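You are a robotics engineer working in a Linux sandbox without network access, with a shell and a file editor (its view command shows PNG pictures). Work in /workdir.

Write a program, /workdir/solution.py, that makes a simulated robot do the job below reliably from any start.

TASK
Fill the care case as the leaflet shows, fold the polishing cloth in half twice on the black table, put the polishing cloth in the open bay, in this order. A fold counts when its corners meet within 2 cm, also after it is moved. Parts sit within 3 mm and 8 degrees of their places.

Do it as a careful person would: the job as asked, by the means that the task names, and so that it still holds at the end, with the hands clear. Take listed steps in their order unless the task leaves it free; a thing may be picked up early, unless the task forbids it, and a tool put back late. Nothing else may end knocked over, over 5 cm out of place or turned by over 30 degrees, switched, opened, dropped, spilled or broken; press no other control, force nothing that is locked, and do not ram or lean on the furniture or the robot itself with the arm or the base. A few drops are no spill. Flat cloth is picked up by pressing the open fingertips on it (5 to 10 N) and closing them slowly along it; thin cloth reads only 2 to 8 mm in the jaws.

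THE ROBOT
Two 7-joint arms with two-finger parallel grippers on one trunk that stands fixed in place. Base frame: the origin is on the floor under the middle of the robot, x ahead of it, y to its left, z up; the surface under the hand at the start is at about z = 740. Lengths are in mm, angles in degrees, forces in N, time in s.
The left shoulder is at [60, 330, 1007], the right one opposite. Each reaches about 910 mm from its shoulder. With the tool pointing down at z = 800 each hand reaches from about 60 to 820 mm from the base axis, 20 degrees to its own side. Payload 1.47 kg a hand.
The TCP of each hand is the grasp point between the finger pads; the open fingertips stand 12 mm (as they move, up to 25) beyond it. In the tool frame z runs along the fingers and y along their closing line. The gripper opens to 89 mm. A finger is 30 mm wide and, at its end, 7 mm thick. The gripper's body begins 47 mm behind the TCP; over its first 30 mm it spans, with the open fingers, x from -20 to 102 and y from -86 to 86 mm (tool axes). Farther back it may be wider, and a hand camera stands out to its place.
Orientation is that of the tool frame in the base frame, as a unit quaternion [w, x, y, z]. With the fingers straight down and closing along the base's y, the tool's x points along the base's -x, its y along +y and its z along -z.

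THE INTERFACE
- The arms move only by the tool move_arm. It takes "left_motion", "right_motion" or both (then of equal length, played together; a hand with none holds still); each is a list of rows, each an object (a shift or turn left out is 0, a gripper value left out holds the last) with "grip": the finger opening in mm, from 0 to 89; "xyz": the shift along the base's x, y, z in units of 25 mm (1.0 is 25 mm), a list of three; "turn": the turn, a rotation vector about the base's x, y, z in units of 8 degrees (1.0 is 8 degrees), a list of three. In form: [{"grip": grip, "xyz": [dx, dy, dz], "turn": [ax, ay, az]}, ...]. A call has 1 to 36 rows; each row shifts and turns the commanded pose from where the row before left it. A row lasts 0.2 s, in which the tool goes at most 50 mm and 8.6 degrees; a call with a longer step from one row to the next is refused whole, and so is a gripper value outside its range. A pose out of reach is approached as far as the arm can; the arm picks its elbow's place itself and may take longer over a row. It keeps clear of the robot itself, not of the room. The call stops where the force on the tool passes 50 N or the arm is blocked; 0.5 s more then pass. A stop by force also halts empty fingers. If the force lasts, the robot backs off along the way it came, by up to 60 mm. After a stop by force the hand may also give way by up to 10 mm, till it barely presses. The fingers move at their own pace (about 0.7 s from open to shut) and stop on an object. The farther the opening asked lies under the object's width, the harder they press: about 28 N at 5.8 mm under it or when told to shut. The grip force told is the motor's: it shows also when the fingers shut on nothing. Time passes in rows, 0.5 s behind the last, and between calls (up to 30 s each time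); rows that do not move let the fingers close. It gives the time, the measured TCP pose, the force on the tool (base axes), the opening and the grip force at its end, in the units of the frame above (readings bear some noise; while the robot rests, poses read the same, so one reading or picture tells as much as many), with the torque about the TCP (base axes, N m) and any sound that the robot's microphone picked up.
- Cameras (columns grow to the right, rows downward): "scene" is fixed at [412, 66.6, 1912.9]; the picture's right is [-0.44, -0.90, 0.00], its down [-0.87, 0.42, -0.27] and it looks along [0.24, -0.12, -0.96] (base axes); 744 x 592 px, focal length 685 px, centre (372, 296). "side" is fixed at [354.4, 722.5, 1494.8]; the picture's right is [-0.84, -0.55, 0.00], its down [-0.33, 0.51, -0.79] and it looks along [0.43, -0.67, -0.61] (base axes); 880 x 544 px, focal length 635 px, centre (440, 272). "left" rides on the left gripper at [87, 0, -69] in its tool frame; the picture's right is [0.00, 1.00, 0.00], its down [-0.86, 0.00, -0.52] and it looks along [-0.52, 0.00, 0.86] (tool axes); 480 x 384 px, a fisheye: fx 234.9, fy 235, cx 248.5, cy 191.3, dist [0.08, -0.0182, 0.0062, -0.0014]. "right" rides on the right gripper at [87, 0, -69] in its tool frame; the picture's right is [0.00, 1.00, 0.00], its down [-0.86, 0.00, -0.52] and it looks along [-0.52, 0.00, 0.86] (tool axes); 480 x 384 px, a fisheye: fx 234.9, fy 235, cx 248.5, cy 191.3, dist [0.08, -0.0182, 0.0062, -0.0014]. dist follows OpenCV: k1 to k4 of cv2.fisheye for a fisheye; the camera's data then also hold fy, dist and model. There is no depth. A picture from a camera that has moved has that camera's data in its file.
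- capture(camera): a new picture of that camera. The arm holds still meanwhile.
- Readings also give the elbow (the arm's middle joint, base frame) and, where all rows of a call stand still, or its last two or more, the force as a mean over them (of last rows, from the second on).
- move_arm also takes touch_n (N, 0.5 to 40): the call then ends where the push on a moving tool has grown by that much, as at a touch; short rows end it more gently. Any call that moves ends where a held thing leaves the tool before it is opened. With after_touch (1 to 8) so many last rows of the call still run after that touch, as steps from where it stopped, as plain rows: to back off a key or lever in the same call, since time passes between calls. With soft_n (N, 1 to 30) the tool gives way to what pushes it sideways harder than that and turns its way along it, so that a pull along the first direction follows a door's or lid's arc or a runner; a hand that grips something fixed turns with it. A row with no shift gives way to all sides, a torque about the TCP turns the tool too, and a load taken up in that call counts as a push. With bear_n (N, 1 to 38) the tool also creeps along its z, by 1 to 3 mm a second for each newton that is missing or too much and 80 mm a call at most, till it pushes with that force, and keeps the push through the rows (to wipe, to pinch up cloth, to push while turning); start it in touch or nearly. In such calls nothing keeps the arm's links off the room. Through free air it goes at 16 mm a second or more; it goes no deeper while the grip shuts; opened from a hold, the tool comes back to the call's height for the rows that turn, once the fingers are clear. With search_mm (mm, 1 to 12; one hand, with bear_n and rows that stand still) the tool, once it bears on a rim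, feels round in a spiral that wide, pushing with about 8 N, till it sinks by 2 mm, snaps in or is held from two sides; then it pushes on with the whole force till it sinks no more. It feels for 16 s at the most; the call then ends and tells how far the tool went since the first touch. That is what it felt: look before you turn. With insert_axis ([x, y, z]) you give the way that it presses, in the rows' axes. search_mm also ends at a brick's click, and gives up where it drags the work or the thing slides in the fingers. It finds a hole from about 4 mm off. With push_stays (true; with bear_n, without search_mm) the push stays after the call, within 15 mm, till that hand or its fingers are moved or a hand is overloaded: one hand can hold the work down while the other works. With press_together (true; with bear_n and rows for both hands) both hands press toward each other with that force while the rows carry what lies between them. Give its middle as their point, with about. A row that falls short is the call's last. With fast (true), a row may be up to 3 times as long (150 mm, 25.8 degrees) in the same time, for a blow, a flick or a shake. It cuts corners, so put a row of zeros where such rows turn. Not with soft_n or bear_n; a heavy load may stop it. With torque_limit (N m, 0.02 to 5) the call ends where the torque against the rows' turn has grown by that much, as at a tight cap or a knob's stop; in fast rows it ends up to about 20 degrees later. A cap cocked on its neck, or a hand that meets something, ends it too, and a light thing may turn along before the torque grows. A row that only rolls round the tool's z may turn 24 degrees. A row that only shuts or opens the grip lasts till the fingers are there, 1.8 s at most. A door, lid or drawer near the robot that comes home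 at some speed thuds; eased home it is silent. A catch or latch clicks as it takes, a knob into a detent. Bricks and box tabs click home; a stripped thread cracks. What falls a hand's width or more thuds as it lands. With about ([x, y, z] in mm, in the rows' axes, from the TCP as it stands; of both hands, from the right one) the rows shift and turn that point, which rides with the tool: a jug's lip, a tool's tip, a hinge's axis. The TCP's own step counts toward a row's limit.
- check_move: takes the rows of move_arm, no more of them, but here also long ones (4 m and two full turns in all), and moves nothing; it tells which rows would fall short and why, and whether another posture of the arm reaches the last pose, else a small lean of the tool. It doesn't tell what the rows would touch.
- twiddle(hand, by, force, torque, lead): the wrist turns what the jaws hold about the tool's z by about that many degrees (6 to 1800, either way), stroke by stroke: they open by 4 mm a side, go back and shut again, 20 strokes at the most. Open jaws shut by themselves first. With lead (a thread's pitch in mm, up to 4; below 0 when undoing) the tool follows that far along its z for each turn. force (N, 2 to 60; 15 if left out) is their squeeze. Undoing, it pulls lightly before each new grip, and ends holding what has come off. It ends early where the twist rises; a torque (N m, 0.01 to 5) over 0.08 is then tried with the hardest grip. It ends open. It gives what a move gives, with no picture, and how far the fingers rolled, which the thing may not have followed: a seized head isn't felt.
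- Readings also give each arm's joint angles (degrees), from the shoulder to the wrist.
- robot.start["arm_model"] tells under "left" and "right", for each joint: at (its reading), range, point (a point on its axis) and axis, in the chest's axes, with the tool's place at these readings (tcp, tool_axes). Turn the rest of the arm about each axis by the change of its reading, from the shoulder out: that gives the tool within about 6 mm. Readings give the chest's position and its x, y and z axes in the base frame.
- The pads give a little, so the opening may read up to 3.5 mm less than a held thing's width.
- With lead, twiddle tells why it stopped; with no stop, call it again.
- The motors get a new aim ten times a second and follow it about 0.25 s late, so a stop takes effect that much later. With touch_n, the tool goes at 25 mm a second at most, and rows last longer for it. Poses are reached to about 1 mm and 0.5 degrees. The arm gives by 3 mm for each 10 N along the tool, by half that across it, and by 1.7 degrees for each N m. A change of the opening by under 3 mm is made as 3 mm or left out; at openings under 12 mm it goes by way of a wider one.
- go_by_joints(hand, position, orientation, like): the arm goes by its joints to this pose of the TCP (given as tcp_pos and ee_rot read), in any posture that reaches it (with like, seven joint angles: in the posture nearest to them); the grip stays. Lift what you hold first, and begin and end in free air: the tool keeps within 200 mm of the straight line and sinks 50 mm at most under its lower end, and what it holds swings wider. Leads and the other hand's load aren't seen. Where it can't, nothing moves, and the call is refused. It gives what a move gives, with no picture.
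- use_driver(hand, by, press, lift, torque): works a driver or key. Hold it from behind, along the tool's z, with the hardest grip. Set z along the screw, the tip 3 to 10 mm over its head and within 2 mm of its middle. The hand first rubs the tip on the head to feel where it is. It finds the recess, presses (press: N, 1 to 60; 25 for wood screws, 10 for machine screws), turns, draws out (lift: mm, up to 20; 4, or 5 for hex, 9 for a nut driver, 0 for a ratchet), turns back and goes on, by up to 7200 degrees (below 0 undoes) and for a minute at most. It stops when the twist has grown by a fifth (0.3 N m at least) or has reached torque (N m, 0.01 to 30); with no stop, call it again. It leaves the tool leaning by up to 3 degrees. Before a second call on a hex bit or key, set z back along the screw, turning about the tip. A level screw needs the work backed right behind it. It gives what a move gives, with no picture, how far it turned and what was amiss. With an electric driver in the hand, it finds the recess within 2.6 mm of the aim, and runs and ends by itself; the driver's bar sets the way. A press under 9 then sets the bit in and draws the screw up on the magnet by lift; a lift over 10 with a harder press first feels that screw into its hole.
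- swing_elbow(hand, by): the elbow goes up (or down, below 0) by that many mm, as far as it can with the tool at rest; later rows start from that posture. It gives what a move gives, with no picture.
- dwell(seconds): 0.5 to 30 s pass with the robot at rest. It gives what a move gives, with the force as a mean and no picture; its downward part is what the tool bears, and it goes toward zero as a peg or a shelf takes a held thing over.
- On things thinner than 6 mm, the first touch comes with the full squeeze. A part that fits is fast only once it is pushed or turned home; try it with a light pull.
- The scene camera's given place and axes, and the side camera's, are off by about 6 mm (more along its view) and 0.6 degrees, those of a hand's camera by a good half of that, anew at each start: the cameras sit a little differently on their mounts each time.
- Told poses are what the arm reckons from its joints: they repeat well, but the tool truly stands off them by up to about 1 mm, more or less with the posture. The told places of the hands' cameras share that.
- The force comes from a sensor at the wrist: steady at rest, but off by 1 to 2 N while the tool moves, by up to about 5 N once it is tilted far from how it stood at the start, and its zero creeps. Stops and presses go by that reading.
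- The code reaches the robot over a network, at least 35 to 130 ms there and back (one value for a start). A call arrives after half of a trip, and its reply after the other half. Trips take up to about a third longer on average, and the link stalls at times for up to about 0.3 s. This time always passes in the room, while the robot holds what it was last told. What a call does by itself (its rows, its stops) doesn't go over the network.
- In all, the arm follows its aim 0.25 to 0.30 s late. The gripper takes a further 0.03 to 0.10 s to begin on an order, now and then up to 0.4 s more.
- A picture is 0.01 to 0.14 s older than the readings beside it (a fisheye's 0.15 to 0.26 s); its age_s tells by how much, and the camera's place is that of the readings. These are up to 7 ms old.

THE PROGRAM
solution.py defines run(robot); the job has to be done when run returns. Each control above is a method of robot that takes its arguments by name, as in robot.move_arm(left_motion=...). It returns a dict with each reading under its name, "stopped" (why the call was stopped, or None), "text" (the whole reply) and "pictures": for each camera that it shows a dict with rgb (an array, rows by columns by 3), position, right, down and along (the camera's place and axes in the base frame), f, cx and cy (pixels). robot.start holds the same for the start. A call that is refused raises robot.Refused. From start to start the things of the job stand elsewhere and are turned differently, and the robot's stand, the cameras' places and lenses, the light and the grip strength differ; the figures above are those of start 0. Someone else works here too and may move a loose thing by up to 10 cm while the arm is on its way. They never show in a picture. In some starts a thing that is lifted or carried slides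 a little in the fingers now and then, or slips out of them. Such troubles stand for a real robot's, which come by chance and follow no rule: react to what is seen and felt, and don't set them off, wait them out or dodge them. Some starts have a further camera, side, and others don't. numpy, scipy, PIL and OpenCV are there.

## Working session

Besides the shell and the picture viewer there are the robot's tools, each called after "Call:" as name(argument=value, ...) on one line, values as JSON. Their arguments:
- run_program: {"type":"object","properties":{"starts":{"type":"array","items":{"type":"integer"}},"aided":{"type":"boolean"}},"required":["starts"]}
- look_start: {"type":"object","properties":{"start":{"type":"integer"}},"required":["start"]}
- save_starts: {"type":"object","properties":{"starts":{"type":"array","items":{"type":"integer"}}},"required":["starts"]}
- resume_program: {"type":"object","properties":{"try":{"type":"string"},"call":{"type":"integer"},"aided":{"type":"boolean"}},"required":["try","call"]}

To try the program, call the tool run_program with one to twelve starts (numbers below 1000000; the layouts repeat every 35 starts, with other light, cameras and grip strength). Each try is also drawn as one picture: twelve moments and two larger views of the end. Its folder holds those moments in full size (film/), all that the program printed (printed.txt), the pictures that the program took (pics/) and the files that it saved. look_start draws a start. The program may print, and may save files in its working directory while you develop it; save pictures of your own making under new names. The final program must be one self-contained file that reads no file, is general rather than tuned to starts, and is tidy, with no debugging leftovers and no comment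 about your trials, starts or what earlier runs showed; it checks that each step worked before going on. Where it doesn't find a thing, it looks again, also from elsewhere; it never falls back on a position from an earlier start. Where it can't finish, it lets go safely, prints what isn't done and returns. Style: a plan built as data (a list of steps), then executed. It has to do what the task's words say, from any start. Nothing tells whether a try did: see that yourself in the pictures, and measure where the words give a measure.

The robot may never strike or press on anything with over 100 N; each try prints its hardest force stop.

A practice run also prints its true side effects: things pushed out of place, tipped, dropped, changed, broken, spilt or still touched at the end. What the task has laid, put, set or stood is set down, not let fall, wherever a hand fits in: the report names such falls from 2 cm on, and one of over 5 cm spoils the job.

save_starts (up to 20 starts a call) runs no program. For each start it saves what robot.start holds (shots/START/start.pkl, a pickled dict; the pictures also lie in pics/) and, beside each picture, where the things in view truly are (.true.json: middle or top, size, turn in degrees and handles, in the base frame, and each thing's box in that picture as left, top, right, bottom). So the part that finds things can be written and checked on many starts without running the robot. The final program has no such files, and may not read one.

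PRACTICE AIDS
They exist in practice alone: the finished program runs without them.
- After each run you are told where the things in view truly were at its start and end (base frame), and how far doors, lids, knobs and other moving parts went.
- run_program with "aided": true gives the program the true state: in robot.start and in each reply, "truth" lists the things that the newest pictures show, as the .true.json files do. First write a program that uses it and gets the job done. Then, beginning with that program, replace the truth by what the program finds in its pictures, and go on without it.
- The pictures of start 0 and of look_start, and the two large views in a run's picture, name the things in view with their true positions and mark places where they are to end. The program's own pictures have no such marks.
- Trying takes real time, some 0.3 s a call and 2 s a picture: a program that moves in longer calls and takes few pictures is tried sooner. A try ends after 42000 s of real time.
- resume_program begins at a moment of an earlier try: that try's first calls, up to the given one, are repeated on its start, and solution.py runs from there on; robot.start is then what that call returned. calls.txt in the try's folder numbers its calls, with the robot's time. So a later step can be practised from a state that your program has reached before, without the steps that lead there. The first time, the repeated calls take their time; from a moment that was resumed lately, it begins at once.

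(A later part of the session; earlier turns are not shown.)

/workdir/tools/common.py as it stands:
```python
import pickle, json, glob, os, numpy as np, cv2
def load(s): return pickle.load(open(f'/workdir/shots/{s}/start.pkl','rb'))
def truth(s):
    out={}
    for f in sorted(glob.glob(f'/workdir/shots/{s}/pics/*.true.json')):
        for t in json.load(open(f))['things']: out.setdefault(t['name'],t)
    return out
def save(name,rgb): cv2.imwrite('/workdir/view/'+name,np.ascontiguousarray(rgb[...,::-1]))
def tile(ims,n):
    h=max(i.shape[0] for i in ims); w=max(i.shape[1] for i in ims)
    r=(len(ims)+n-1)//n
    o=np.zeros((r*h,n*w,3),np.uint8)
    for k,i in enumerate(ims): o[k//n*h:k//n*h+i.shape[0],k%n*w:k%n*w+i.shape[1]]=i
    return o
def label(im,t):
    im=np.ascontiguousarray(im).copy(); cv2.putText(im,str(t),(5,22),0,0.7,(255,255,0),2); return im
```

View /workdir/view/a.png

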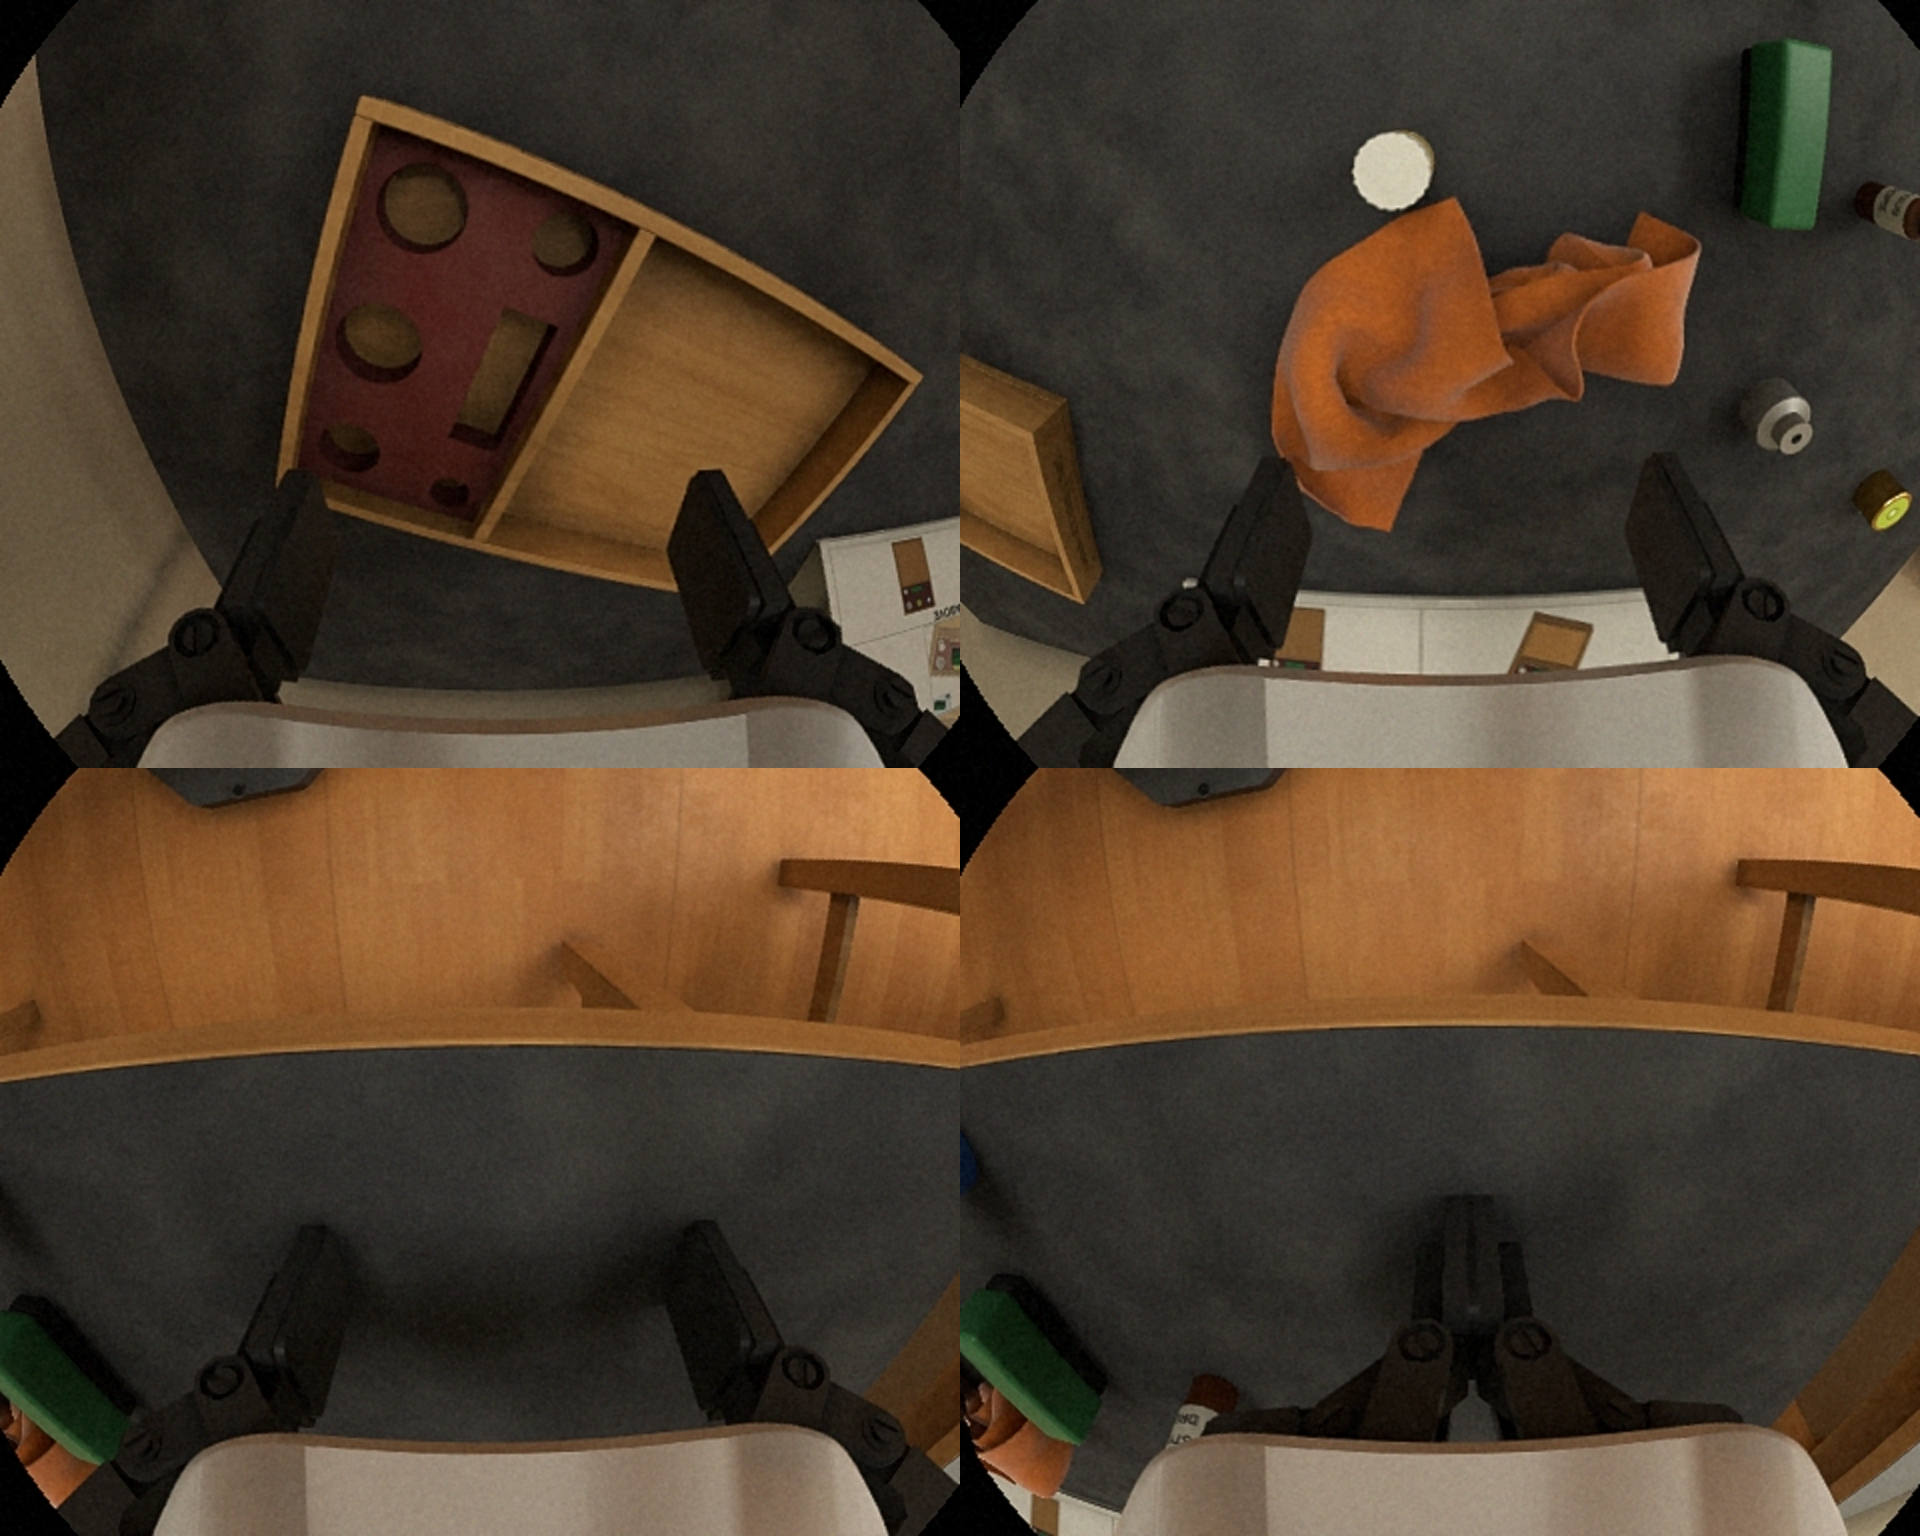

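```bash
cd /workdir; which gcc g++ cc clang; python3 -c "
import cv2,scipy,numpy,PIL; print(cv2.__version__,scipy.__version__,numpy.__version__,PIL.__version__)"; ls /usr/local/lib/python3*/site-packages 2>/dev/null; cd tools; python3 -c "
from common import *
from itertools import combinations
for s in range(35):
    c=truth(s)['polishing cloth']; o=np.array(c['own_corners'])
    print(s,[int(np.linalg.norm(o[i]-o[(i+1)%4])) for i in range(4)],[int(np.linalg.norm(o[i]-o[(i+2)%4])) for i in range(2)],o[:,2]-740,c['top_z'])
ims=[]
for s in range(35):
    d=load(s); p=d['pictures']['scene']; c=truth(s)['polishing cloth']
    xs,ys=np.meshgrid(np.arange(160,-160,-1.),np.arange(160,-160,-1.),indexing='ij')
    def pr(P):
        q=P-p['position']; return np.stack([p['cx']+p['f']*(q@p['right'])/(q@p['along']),p['cy']+p['f']*(q@p['down'])/(q@p['along'])],-1)
    uv=pr(np.stack([xs+c['centre'][0],ys+c['centre'][1],xs*0+750],-1)).astype(np.float32)
    im=cv2.remap(p['rgb'],uv[...,0],uv[...,1],cv2.INTER_CUBIC)
    for o in c['own_corners']: cv2.circle(im,(int(160-o[1]+c['centre'][1]),int(160-o[0]+c['centre'][0])),4,(0,255,255),1)
    ims.append(label(im,s))
save('a.png',tile(ims,7))
"
```

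```text
4.12.0 1.16.1 2.3.5 12.3.0
0 [110, 153, 219, 88] [248, 67] [1. 1. 6. 3.] 798.0
1 [99, 160, 219, 183] [251, 124] [1. 1. 1. 1.] 792.0
2 [105, 152, 201, 166] [252, 104] [1. 1. 1. 2.] 794.0
3 [99, 160, 219, 183] [251, 124] [1. 1. 1. 1.] 792.0
4 [99, 160, 219, 183] [251, 124] [1. 1. 1. 1.] 792.0
5 [100, 114, 176, 102] [191, 64] [1. 1. 6. 1.] 796.0
6 [90, 169, 201, 147] [251, 86] [1. 1. 1. 1.] 794.0
7 [113, 86, 158, 113] [189, 78] [ 1.  1. 14.  1.] 803.0
8 [94, 150, 201, 148] [228, 86] [1. 1. 1. 1.] 798.0
9 [119, 100, 174, 79] [197, 79] [ 2.  1. 10. 30.] 827.0
10 [112, 125, 210, 93] [225, 89] [ 1.  1.  5. 21.] 793.0
11 [113, 80, 168, 124] [178, 92] [1. 1. 1. 2.] 816.0
12 [134, 65, 132, 133] [183, 70] [7. 1. 5. 2.] 809.0
13 [110, 152, 211, 161] [241, 89] [1. 1. 1. 1.] 794.0
14 [98, 160, 219, 183] [251, 123] [1. 1. 1. 1.] 792.0
15 [139, 105, 199, 166] [215, 100] [2. 1. 1. 1.] 805.0
16 [95, 165, 216, 146] [254, 97] [1. 1. 1. 1.] 799.0
17 [133, 140, 179, 132] [264, 54] [ 3.  1.  1. 21.] 805.0
18 [113, 136, 169, 101] [240, 42] [ 1.  1. 25. 13.] 797.0
19 [119, 92, 151, 109] [197, 61] [3. 1. 5. 1.] 805.0
20 [102, 172, 201, 154] [266, 84] [1. 1. 1. 1.] 796.0
21 [99, 177, 219, 129] [269, 77] [1. 1. 1. 1.] 796.0
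22 [99, 160, 219, 183] [251, 124] [1. 1. 1. 1.] 792.0
23 [122, 175, 219, 163] [265, 70] [1. 9. 1. 1.] 789.0
24 [113, 137, 201, 140] [242, 90] [ 1.  1. 19.  1.] 801.0
25 [126, 133, 208, 138] [235, 82] [ 2.  1. 12.  1.] 811.0
26 [99, 160, 219, 183] [251, 124] [1. 1. 1. 1.] 792.0
27 [99, 160, 219, 183] [251, 124] [1. 1. 1. 1.] 792.0
28 [93, 172, 202, 114] [260, 62] [ 1.  1.  1. 27.] 805.0
29 [118, 121, 162, 101] [201, 41] [1. 1. 8. 1.] 800.0
30 [140, 104, 157, 126] [194, 53] [8. 1. 1. 8.] 817.0
31 [99, 160, 219, 183] [251, 124] [1. 1. 1. 1.] 792.0
32 [98, 173, 221, 120] [256, 68] [1. 1. 4. 1.] 797.0
33 [118, 135, 208, 147] [227, 85] [1. 1. 1. 1.] 808.0
34 [108, 153, 219, 127] [243, 80] [ 1.  1. 10.  1.] 802.0which: no gcc in (/usr/local/sbin:/usr/local/bin:/usr/sbin:/usr/bin:/sbin:/bin)
which: no g++ in (/usr/local/sbin:/usr/local/bin:/usr/sbin:/usr/bin:/sbin:/bin)
which: no cc in (/usr/local/sbin:/usr/local/bin:/usr/sbin:/usr/bin:/sbin:/bin)
which: no clang in (/usr/local/sbin:/usr/local/bin:/usr/sbin:/usr/bin:/sbin:/bin)
```

View /workdir/view/a.png

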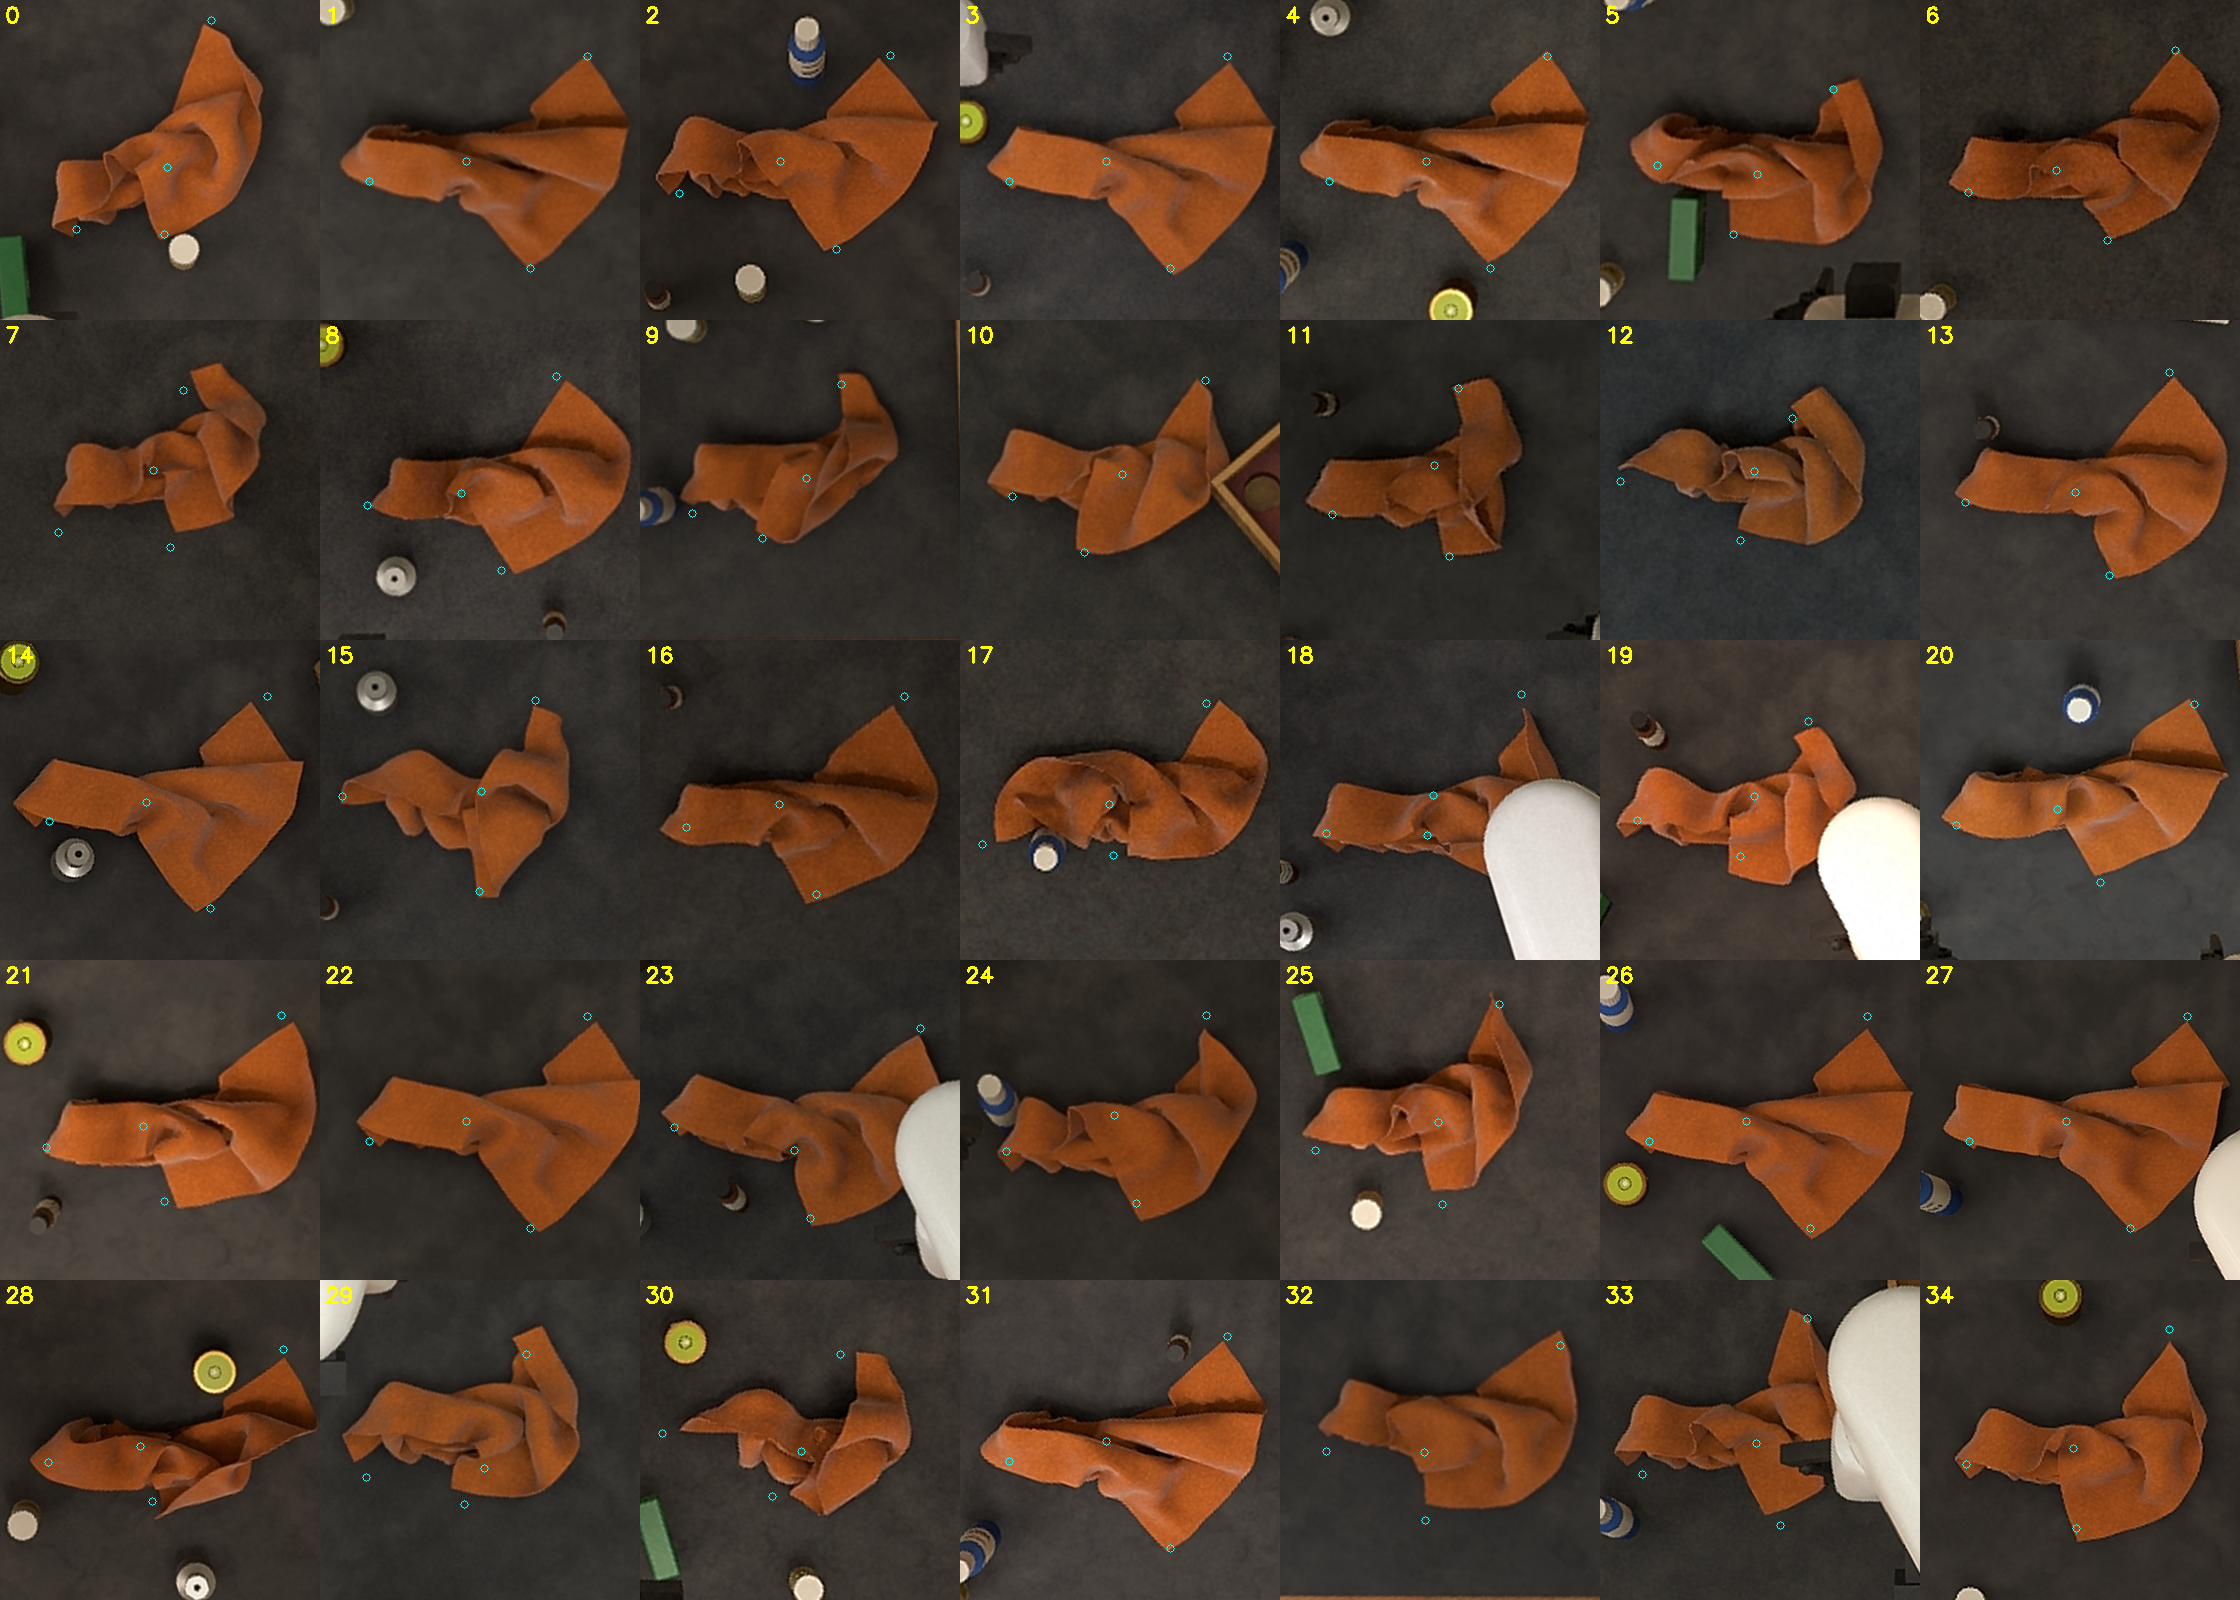

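```bash
cd /workdir; mkdir -p src exp
cat > src/a_base.py <<'E'
"""Fill the record care case, fold the polishing cloth twice and lay it in the open bay.

Lengths are in mm, angles in degrees, forces in N; places are in the robot's base frame.
"""
import itertools
from dataclasses import dataclass, field, replace

import cv2
import numpy as np
from scipy import ndimage
from scipy.optimize import least_squares
from scipy.spatial.transform import Rotation

HANDS = ("left", "right")
OTHER = {"left": "right", "right": "left"}
SIDE = {"left": 1.0, "right": -1.0}
OPEN = 89.0


class Trouble(Exception):
    """A step did not work; the message says what was seen or felt."""


# ---------------------------------------------------------------- geometry

def norm(v):
    return float(np.linalg.norm(v))


def unit(v):
    return np.asarray(v, float) / max(norm(v), 1e-9)


def heading(degrees):
    return np.array([np.cos(np.radians(degrees)), np.sin(np.radians(degrees))])


def bearing(v):
    return float(np.degrees(np.arctan2(v[1], v[0])))


def wrap(degrees, period=360.0):
    return (degrees + period / 2) % period - period / 2


def across(v):
    return np.array([-v[1], v[0]])


def at(xy, z):
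    """Points of the plane, raised to the height z."""
    xy = np.asarray(xy, float)[..., :2]
    return np.concatenate([xy, np.broadcast_to(z, xy.shape[:-1])[..., None]], -1)


def tip_length(gap):
    """How far the fingertips stand beyond the TCP; they swing on a 55 mm link."""
    return -30.0 + float(np.sqrt(55.0 ** 2 - (gap / 2 - 9.0) ** 2))


@dataclass(frozen=True)
class Pose:
    """A TCP place, the bearing of the tool's camera side, and the lean of the fingers.

    The lean is a level vector: the way the fingers point, as long as their angle to the plumb line.
    """
    pos: np.ndarray
    yaw: float
    lean: np.ndarray = field(default_factory=lambda: np.zeros(2))

    @property
    def rot(self):
        upright = Rotation.from_euler("xz", [180.0, self.yaw], degrees=True)
        return Rotation.from_rotvec([self.lean[1], -self.lean[0], 0.0], degrees=True) * upright

    @property
    def axes(self):
        return self.rot.as_matrix()

    @classmethod
    def of(cls, pos, rot, yaw_near):
        finger = rot.apply([0.0, 0.0, 1.0])
        lean = unit(finger[:2]) * np.degrees(np.arccos(np.clip(-finger[2], -1, 1)))
        upright = Rotation.from_rotvec([-lean[1], lean[0], 0.0], degrees=True) * rot
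        yaw = yaw_near + wrap(bearing(upright.apply([1.0, 0.0, 0.0])) - yaw_near)
        return cls(np.array(pos, float), yaw, lean)

    @classmethod
    def by_tip(cls, tip, yaw, lean=(0.0, 0.0), gap=0.0):
        """The pose that puts the middle of the fingertips at tip."""
        pose = cls(np.asarray(tip, float), yaw, np.asarray(lean, float))
        return pose.shifted(-tip_length(gap) * pose.axes[:, 2])

    def tip(self, gap=0.0):
        return self.pos + tip_length(gap) * self.axes[:, 2]

    def shifted(self, by):
        return replace(self, pos=self.pos + by)

    def raised(self, by):
        return self.shifted([0.0, 0.0, by])

    def at_height(self, z):
        return replace(self, pos=at(self.pos, z))

    def toward(self, other, share):
        return Pose(self.pos + share * (other.pos - self.pos), self.yaw + share * (other.yaw - self.yaw),
                    self.lean + share * (other.lean - self.lean))


class View:
    """One picture with its camera."""

    def __init__(self, picture):
        self.rgb = np.asarray(picture["rgb"])
        self.pos = np.array(picture["position"], float)
        axes = np.array([picture[k] for k in ("right", "down", "along")], float).T
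        self.axes = Rotation.from_matrix(axes).as_matrix()
        self.focal = np.array([picture["f"], picture.get("fy", picture["f"])], float)
        self.centre = np.array([picture["cx"], picture["cy"]], float)
        self.dist = np.array(picture["dist"], float) if picture.get("model") == "fisheye" else None

    def _bend(self, angle):
        return angle * np.polyval([*self.dist[::-1], 1.0], angle ** 2)

    def project(self, points):
        local = (np.asarray(points, float) - self.pos) @ self.axes
        if self.dist is None:
            return self.centre + self.focal * local[..., :2] / np.maximum(local[..., 2:], 1e-3)
        off = np.maximum(np.linalg.norm(local[..., :2], axis=-1, keepdims=True), 1e-9)
        angle = np.minimum(np.arctan2(off, local[..., 2:]), 1.5)
        return self.centre + self.focal * local[..., :2] / off * self._bend(angle)

    def rays(self, pixels):
        flat = (np.asarray(pixels, float) - self.centre) / self.focal
        off = np.maximum(np.linalg.norm(flat, axis=-1, keepdims=True), 1e-9)
        if self.dist is None:
            angle = np.arctan(off)
        else:
            angles = np.linspace(0.0, 1.5, 1000)
            angle = np.interp(off, self._bend(angles), angles)
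        return np.concatenate([flat / off * np.sin(angle), np.cos(angle)], -1) @ self.axes.T

    def on_level(self, pixels, z):
        rays = self.rays(pixels)
        return self.pos + rays * (z - self.pos[2]) / np.minimum(rays[..., 2:], -1e-3)

    def sample(self, points, image=None):
        """The picture's values at a grid of points in the room; zero outside the picture."""
        pixels = self.project(points).astype(np.float32)
        return cv2.remap(self.rgb if image is None else image, pixels[..., 0], pixels[..., 1], cv2.INTER_LINEAR)


class Grid:
    """A level raster as seen from above, with x upward and y to the left."""

    def __init__(self, centre, half, cell):
        self.cell = cell
        self.corner = np.asarray(centre, float)[:2] + half
        self.shape = tuple(int(n) for n in np.broadcast_to(half, 2) * 2 / cell)
        self.xy = self.place(np.stack(np.indices(self.shape)[::-1], -1))

    def place(self, pixels):
        return self.corner - np.asarray(pixels, float)[..., ::-1] * self.cell

    def pixel(self, xy):
        return ((self.corner - np.asarray(xy, float)[..., :2]) / self.cell)[..., ::-1]

    def read(self, image, xy, outside=0.0):
        pixels = self.pixel(xy)
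        return ndimage.map_coordinates(np.asarray(image, np.float32), np.atleast_2d(pixels).T[::-1], order=1,
                                       cval=outside).T.reshape(pixels.shape[:-1])
E
cat > exp/lib.py <<'E'

import time, sys
class Hands:
    def __init__(s, robot):
        s.robot=robot; s.now=robot.start; s.aim={}; s.t0=time.time(); s.k=0
        for h in HANDS:
            s.aim[h]=s.measured(h,-180*SIDE[h] if robot.start['time']==0 else 0)
    def measured(s,h,near=None):
        q=s.now[h+'_ee_rot']
        return Pose.of(s.now[h+'_tcp_pos'],Rotation.from_quat([*q[1:],q[0]]),s.aim[h].yaw if near is None else near)
    def gap(s,h): return s.now[h+'_finger_gap']
    def force(s,h): return np.array(s.now[h+'_force'])
    def corners(s):
        return np.array([t for t in s.now['truth'] if t['name']=='polishing cloth'][0]['own_corners'])
    def log(s,tag):
        n=s.now
        tr=[t for t in n.get('truth',[]) if t['name']=='polishing cloth']
        print(f"[{n['time']:.1f} r{time.time()-s.t0:.0f}] {tag}",*[f"{h[0]} {np.round(n[h+'_tcp_pos'],1).tolist()} F{n[h+'_force']} g{n[h+'_finger_gap']}" for h in HANDS], (n['stopped'] or '')[:150], (np.array(tr[0]['own_corners']).astype(int).tolist(),tr[0]['lies_open']) if tr else '',flush=True)
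    def send(s,rows,tag='',**kw):
        s.now=s.robot.move_arm(**{h+'_motion':r for h,r in rows.items()},**kw)
        s.log(tag)
        if s.now['stopped'] or 'bear_n' in kw:
            for h in rows: s.aim[h]=replace(s.aim[h],pos=s.measured(h).pos) if 'as much as was asked' in (s.now['stopped'] or '') or 'bear_n' in kw else s.measured(h)
        return s.now['stopped']
    def move(s,paths,speed=240,grip=None,rest=0,tag='move',turn=8.4,**kw):
        paths={h:[s.aim[h]]+(p if isinstance(p,list) else [p]) for h,p in paths.items()}
        n=len(next(iter(paths.values())))
        pts={h:[p[0]] for h,p in paths.items()}
        for i in range(1,n):
            k=max(max(norm(p[i].pos-p[i-1].pos)/(speed*.2),(abs(p[i].yaw-p[i-1].yaw)**2+norm(p[i].lean-p[i-1].lean)**2)**.5*1.1/turn) for p in paths.values())
            k=int(max(1,np.ceil(k)))
            for h,p in paths.items(): pts[h]+=[p[i-1].toward(p[i],j/k) for j in range(1,k+1)]
        for h in pts: pts[h]+=[pts[h][-1]]*rest
        m=len(next(iter(pts.values())))
        for a in range(1,m,36):
            rows={}
            for h,p in pts.items():
                rows[h]=[{'xyz':((p[j].pos-p[j-1].pos)/25).tolist(),'turn':((p[j].rot*p[j-1].rot.inv()).as_rotvec(degrees=True)/8).tolist()} for j in range(a,min(m,a+36))]
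                if grip is not None:
                    for r in rows[h]: r['grip']=grip
                s.aim[h]=p[min(m,a+36)-1]
            if s.send(rows,tag,**kw): return s.now['stopped']
    def grips(s,hands,vals,**kw):
        return s.send({h:[{'grip':v} for v in vals] for h in hands},'grip',**kw)
    def shot(s,*cams):
        return [View(s.robot.capture(camera=c)['pictures'][c]) for c in cams]
def lean_for(h,xy,lim=690):
    v=np.asarray(xy[:2])-[60,330*SIDE[h]]
    ex=norm(v)-lim
    return unit(v)*(np.degrees(np.arcsin(min(ex/271,.8))) if ex>0 else 0)
def yaw_for(h,xy,close_dir,prefer=None):
    rad=bearing(np.asarray(xy[:2])-[60,330*SIDE[h]])
    if prefer is None: prefer=rad
    return prefer+wrap(bearing(close_dir)+90-prefer,180)
E
cat > build.sh <<'E'
#!/bin/bash
cd /workdir; cat "$@" > solution.py; python3 -m py_compile solution.py
E
chmod +x build.sh
cat > exp/e1.py <<'E'

def pinch(H,h,xy,cd,g=30,f=6,prefer=None):
    yaw=yaw_for(h,xy,cd,prefer); lean=lean_for(h,xy)
    P=lambda z:Pose.by_tip(at(xy,z),yaw,lean,g)
    H.move({h:[P(900),P(765)]},grip=g,fast=True,speed=400,turn=20)
    H.shot(h)
    H.move({h:P(735)},speed=25,touch_n=3,tag='touch')
    H.grips([h],[g]*3+list(np.linspace(g,0,8)[1:])+[0]*2,bear_n=f)
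    H.shot(h)
    H.move({h:H.aim[h].raised(30)},speed=100,rest=1)
    H.shot(h)
def run(robot):
    H=Hands(robot); c=H.corners(); mid=np.array([t for t in robot.start['truth'] if t['name']=='polishing cloth'][0]['centre'])
    tb=[t for t in robot.start['truth'] if t['name']=='black table'][0]['top']
    H.move({'left':Pose(np.array([450,400,1000.]),0),'right':Pose(np.array([450,-300,1000.]),0)},fast=True,speed=400,turn=20)
    for h,i in (('left',2),('right',3)):
        d=unit((mid-c[i])[:2])
        pinch(H,h,c[i][:2]+d*22,across(d) if h=='left' else d, prefer=0 if h=='left' else -20)
        if h=='left':
            H.move({h:Pose.by_tip(at(c[i][:2]+[-20,60],790),60,lean_for(h,c[i][:2]+[-20,60]))})
            c=H.corners()
    X=tb[0]-150; Y=tb[1]+100
    def both(x,z,w): return {h:Pose.by_tip([x,Y+SIDE[h]*w/2,z],SIDE[h]*70,lean_for(h,[x,Y+SIDE[h]*w/2])) for h in HANDS}
    H.move(both(X,1080,200)); H.shot('scene','side')
    for w in range(220,330,10):
        H.move(both(X,1080,w),rest=2)
        if abs(H.force('left')[1])+abs(H.force('right')[1])>5: break
    H.shot('scene','side','left','right')
    w-=8
    a=[both(X+130,1070,w),both(X+130,1030,w),both(X-150,760,w)]
    H.move({h:[p[h] for p in a] for h in HANDS},speed=150); H.shot('scene','side','left','right')
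    H.grips(HANDS,[35])
    H.move({h:H.aim[h].shifted([-100,SIDE[h]*100,200]) for h in HANDS}); H.shot('scene','side')
E
./build.sh src/a_base.py exp/lib.py exp/e1.py
```

```text
(no output)
```

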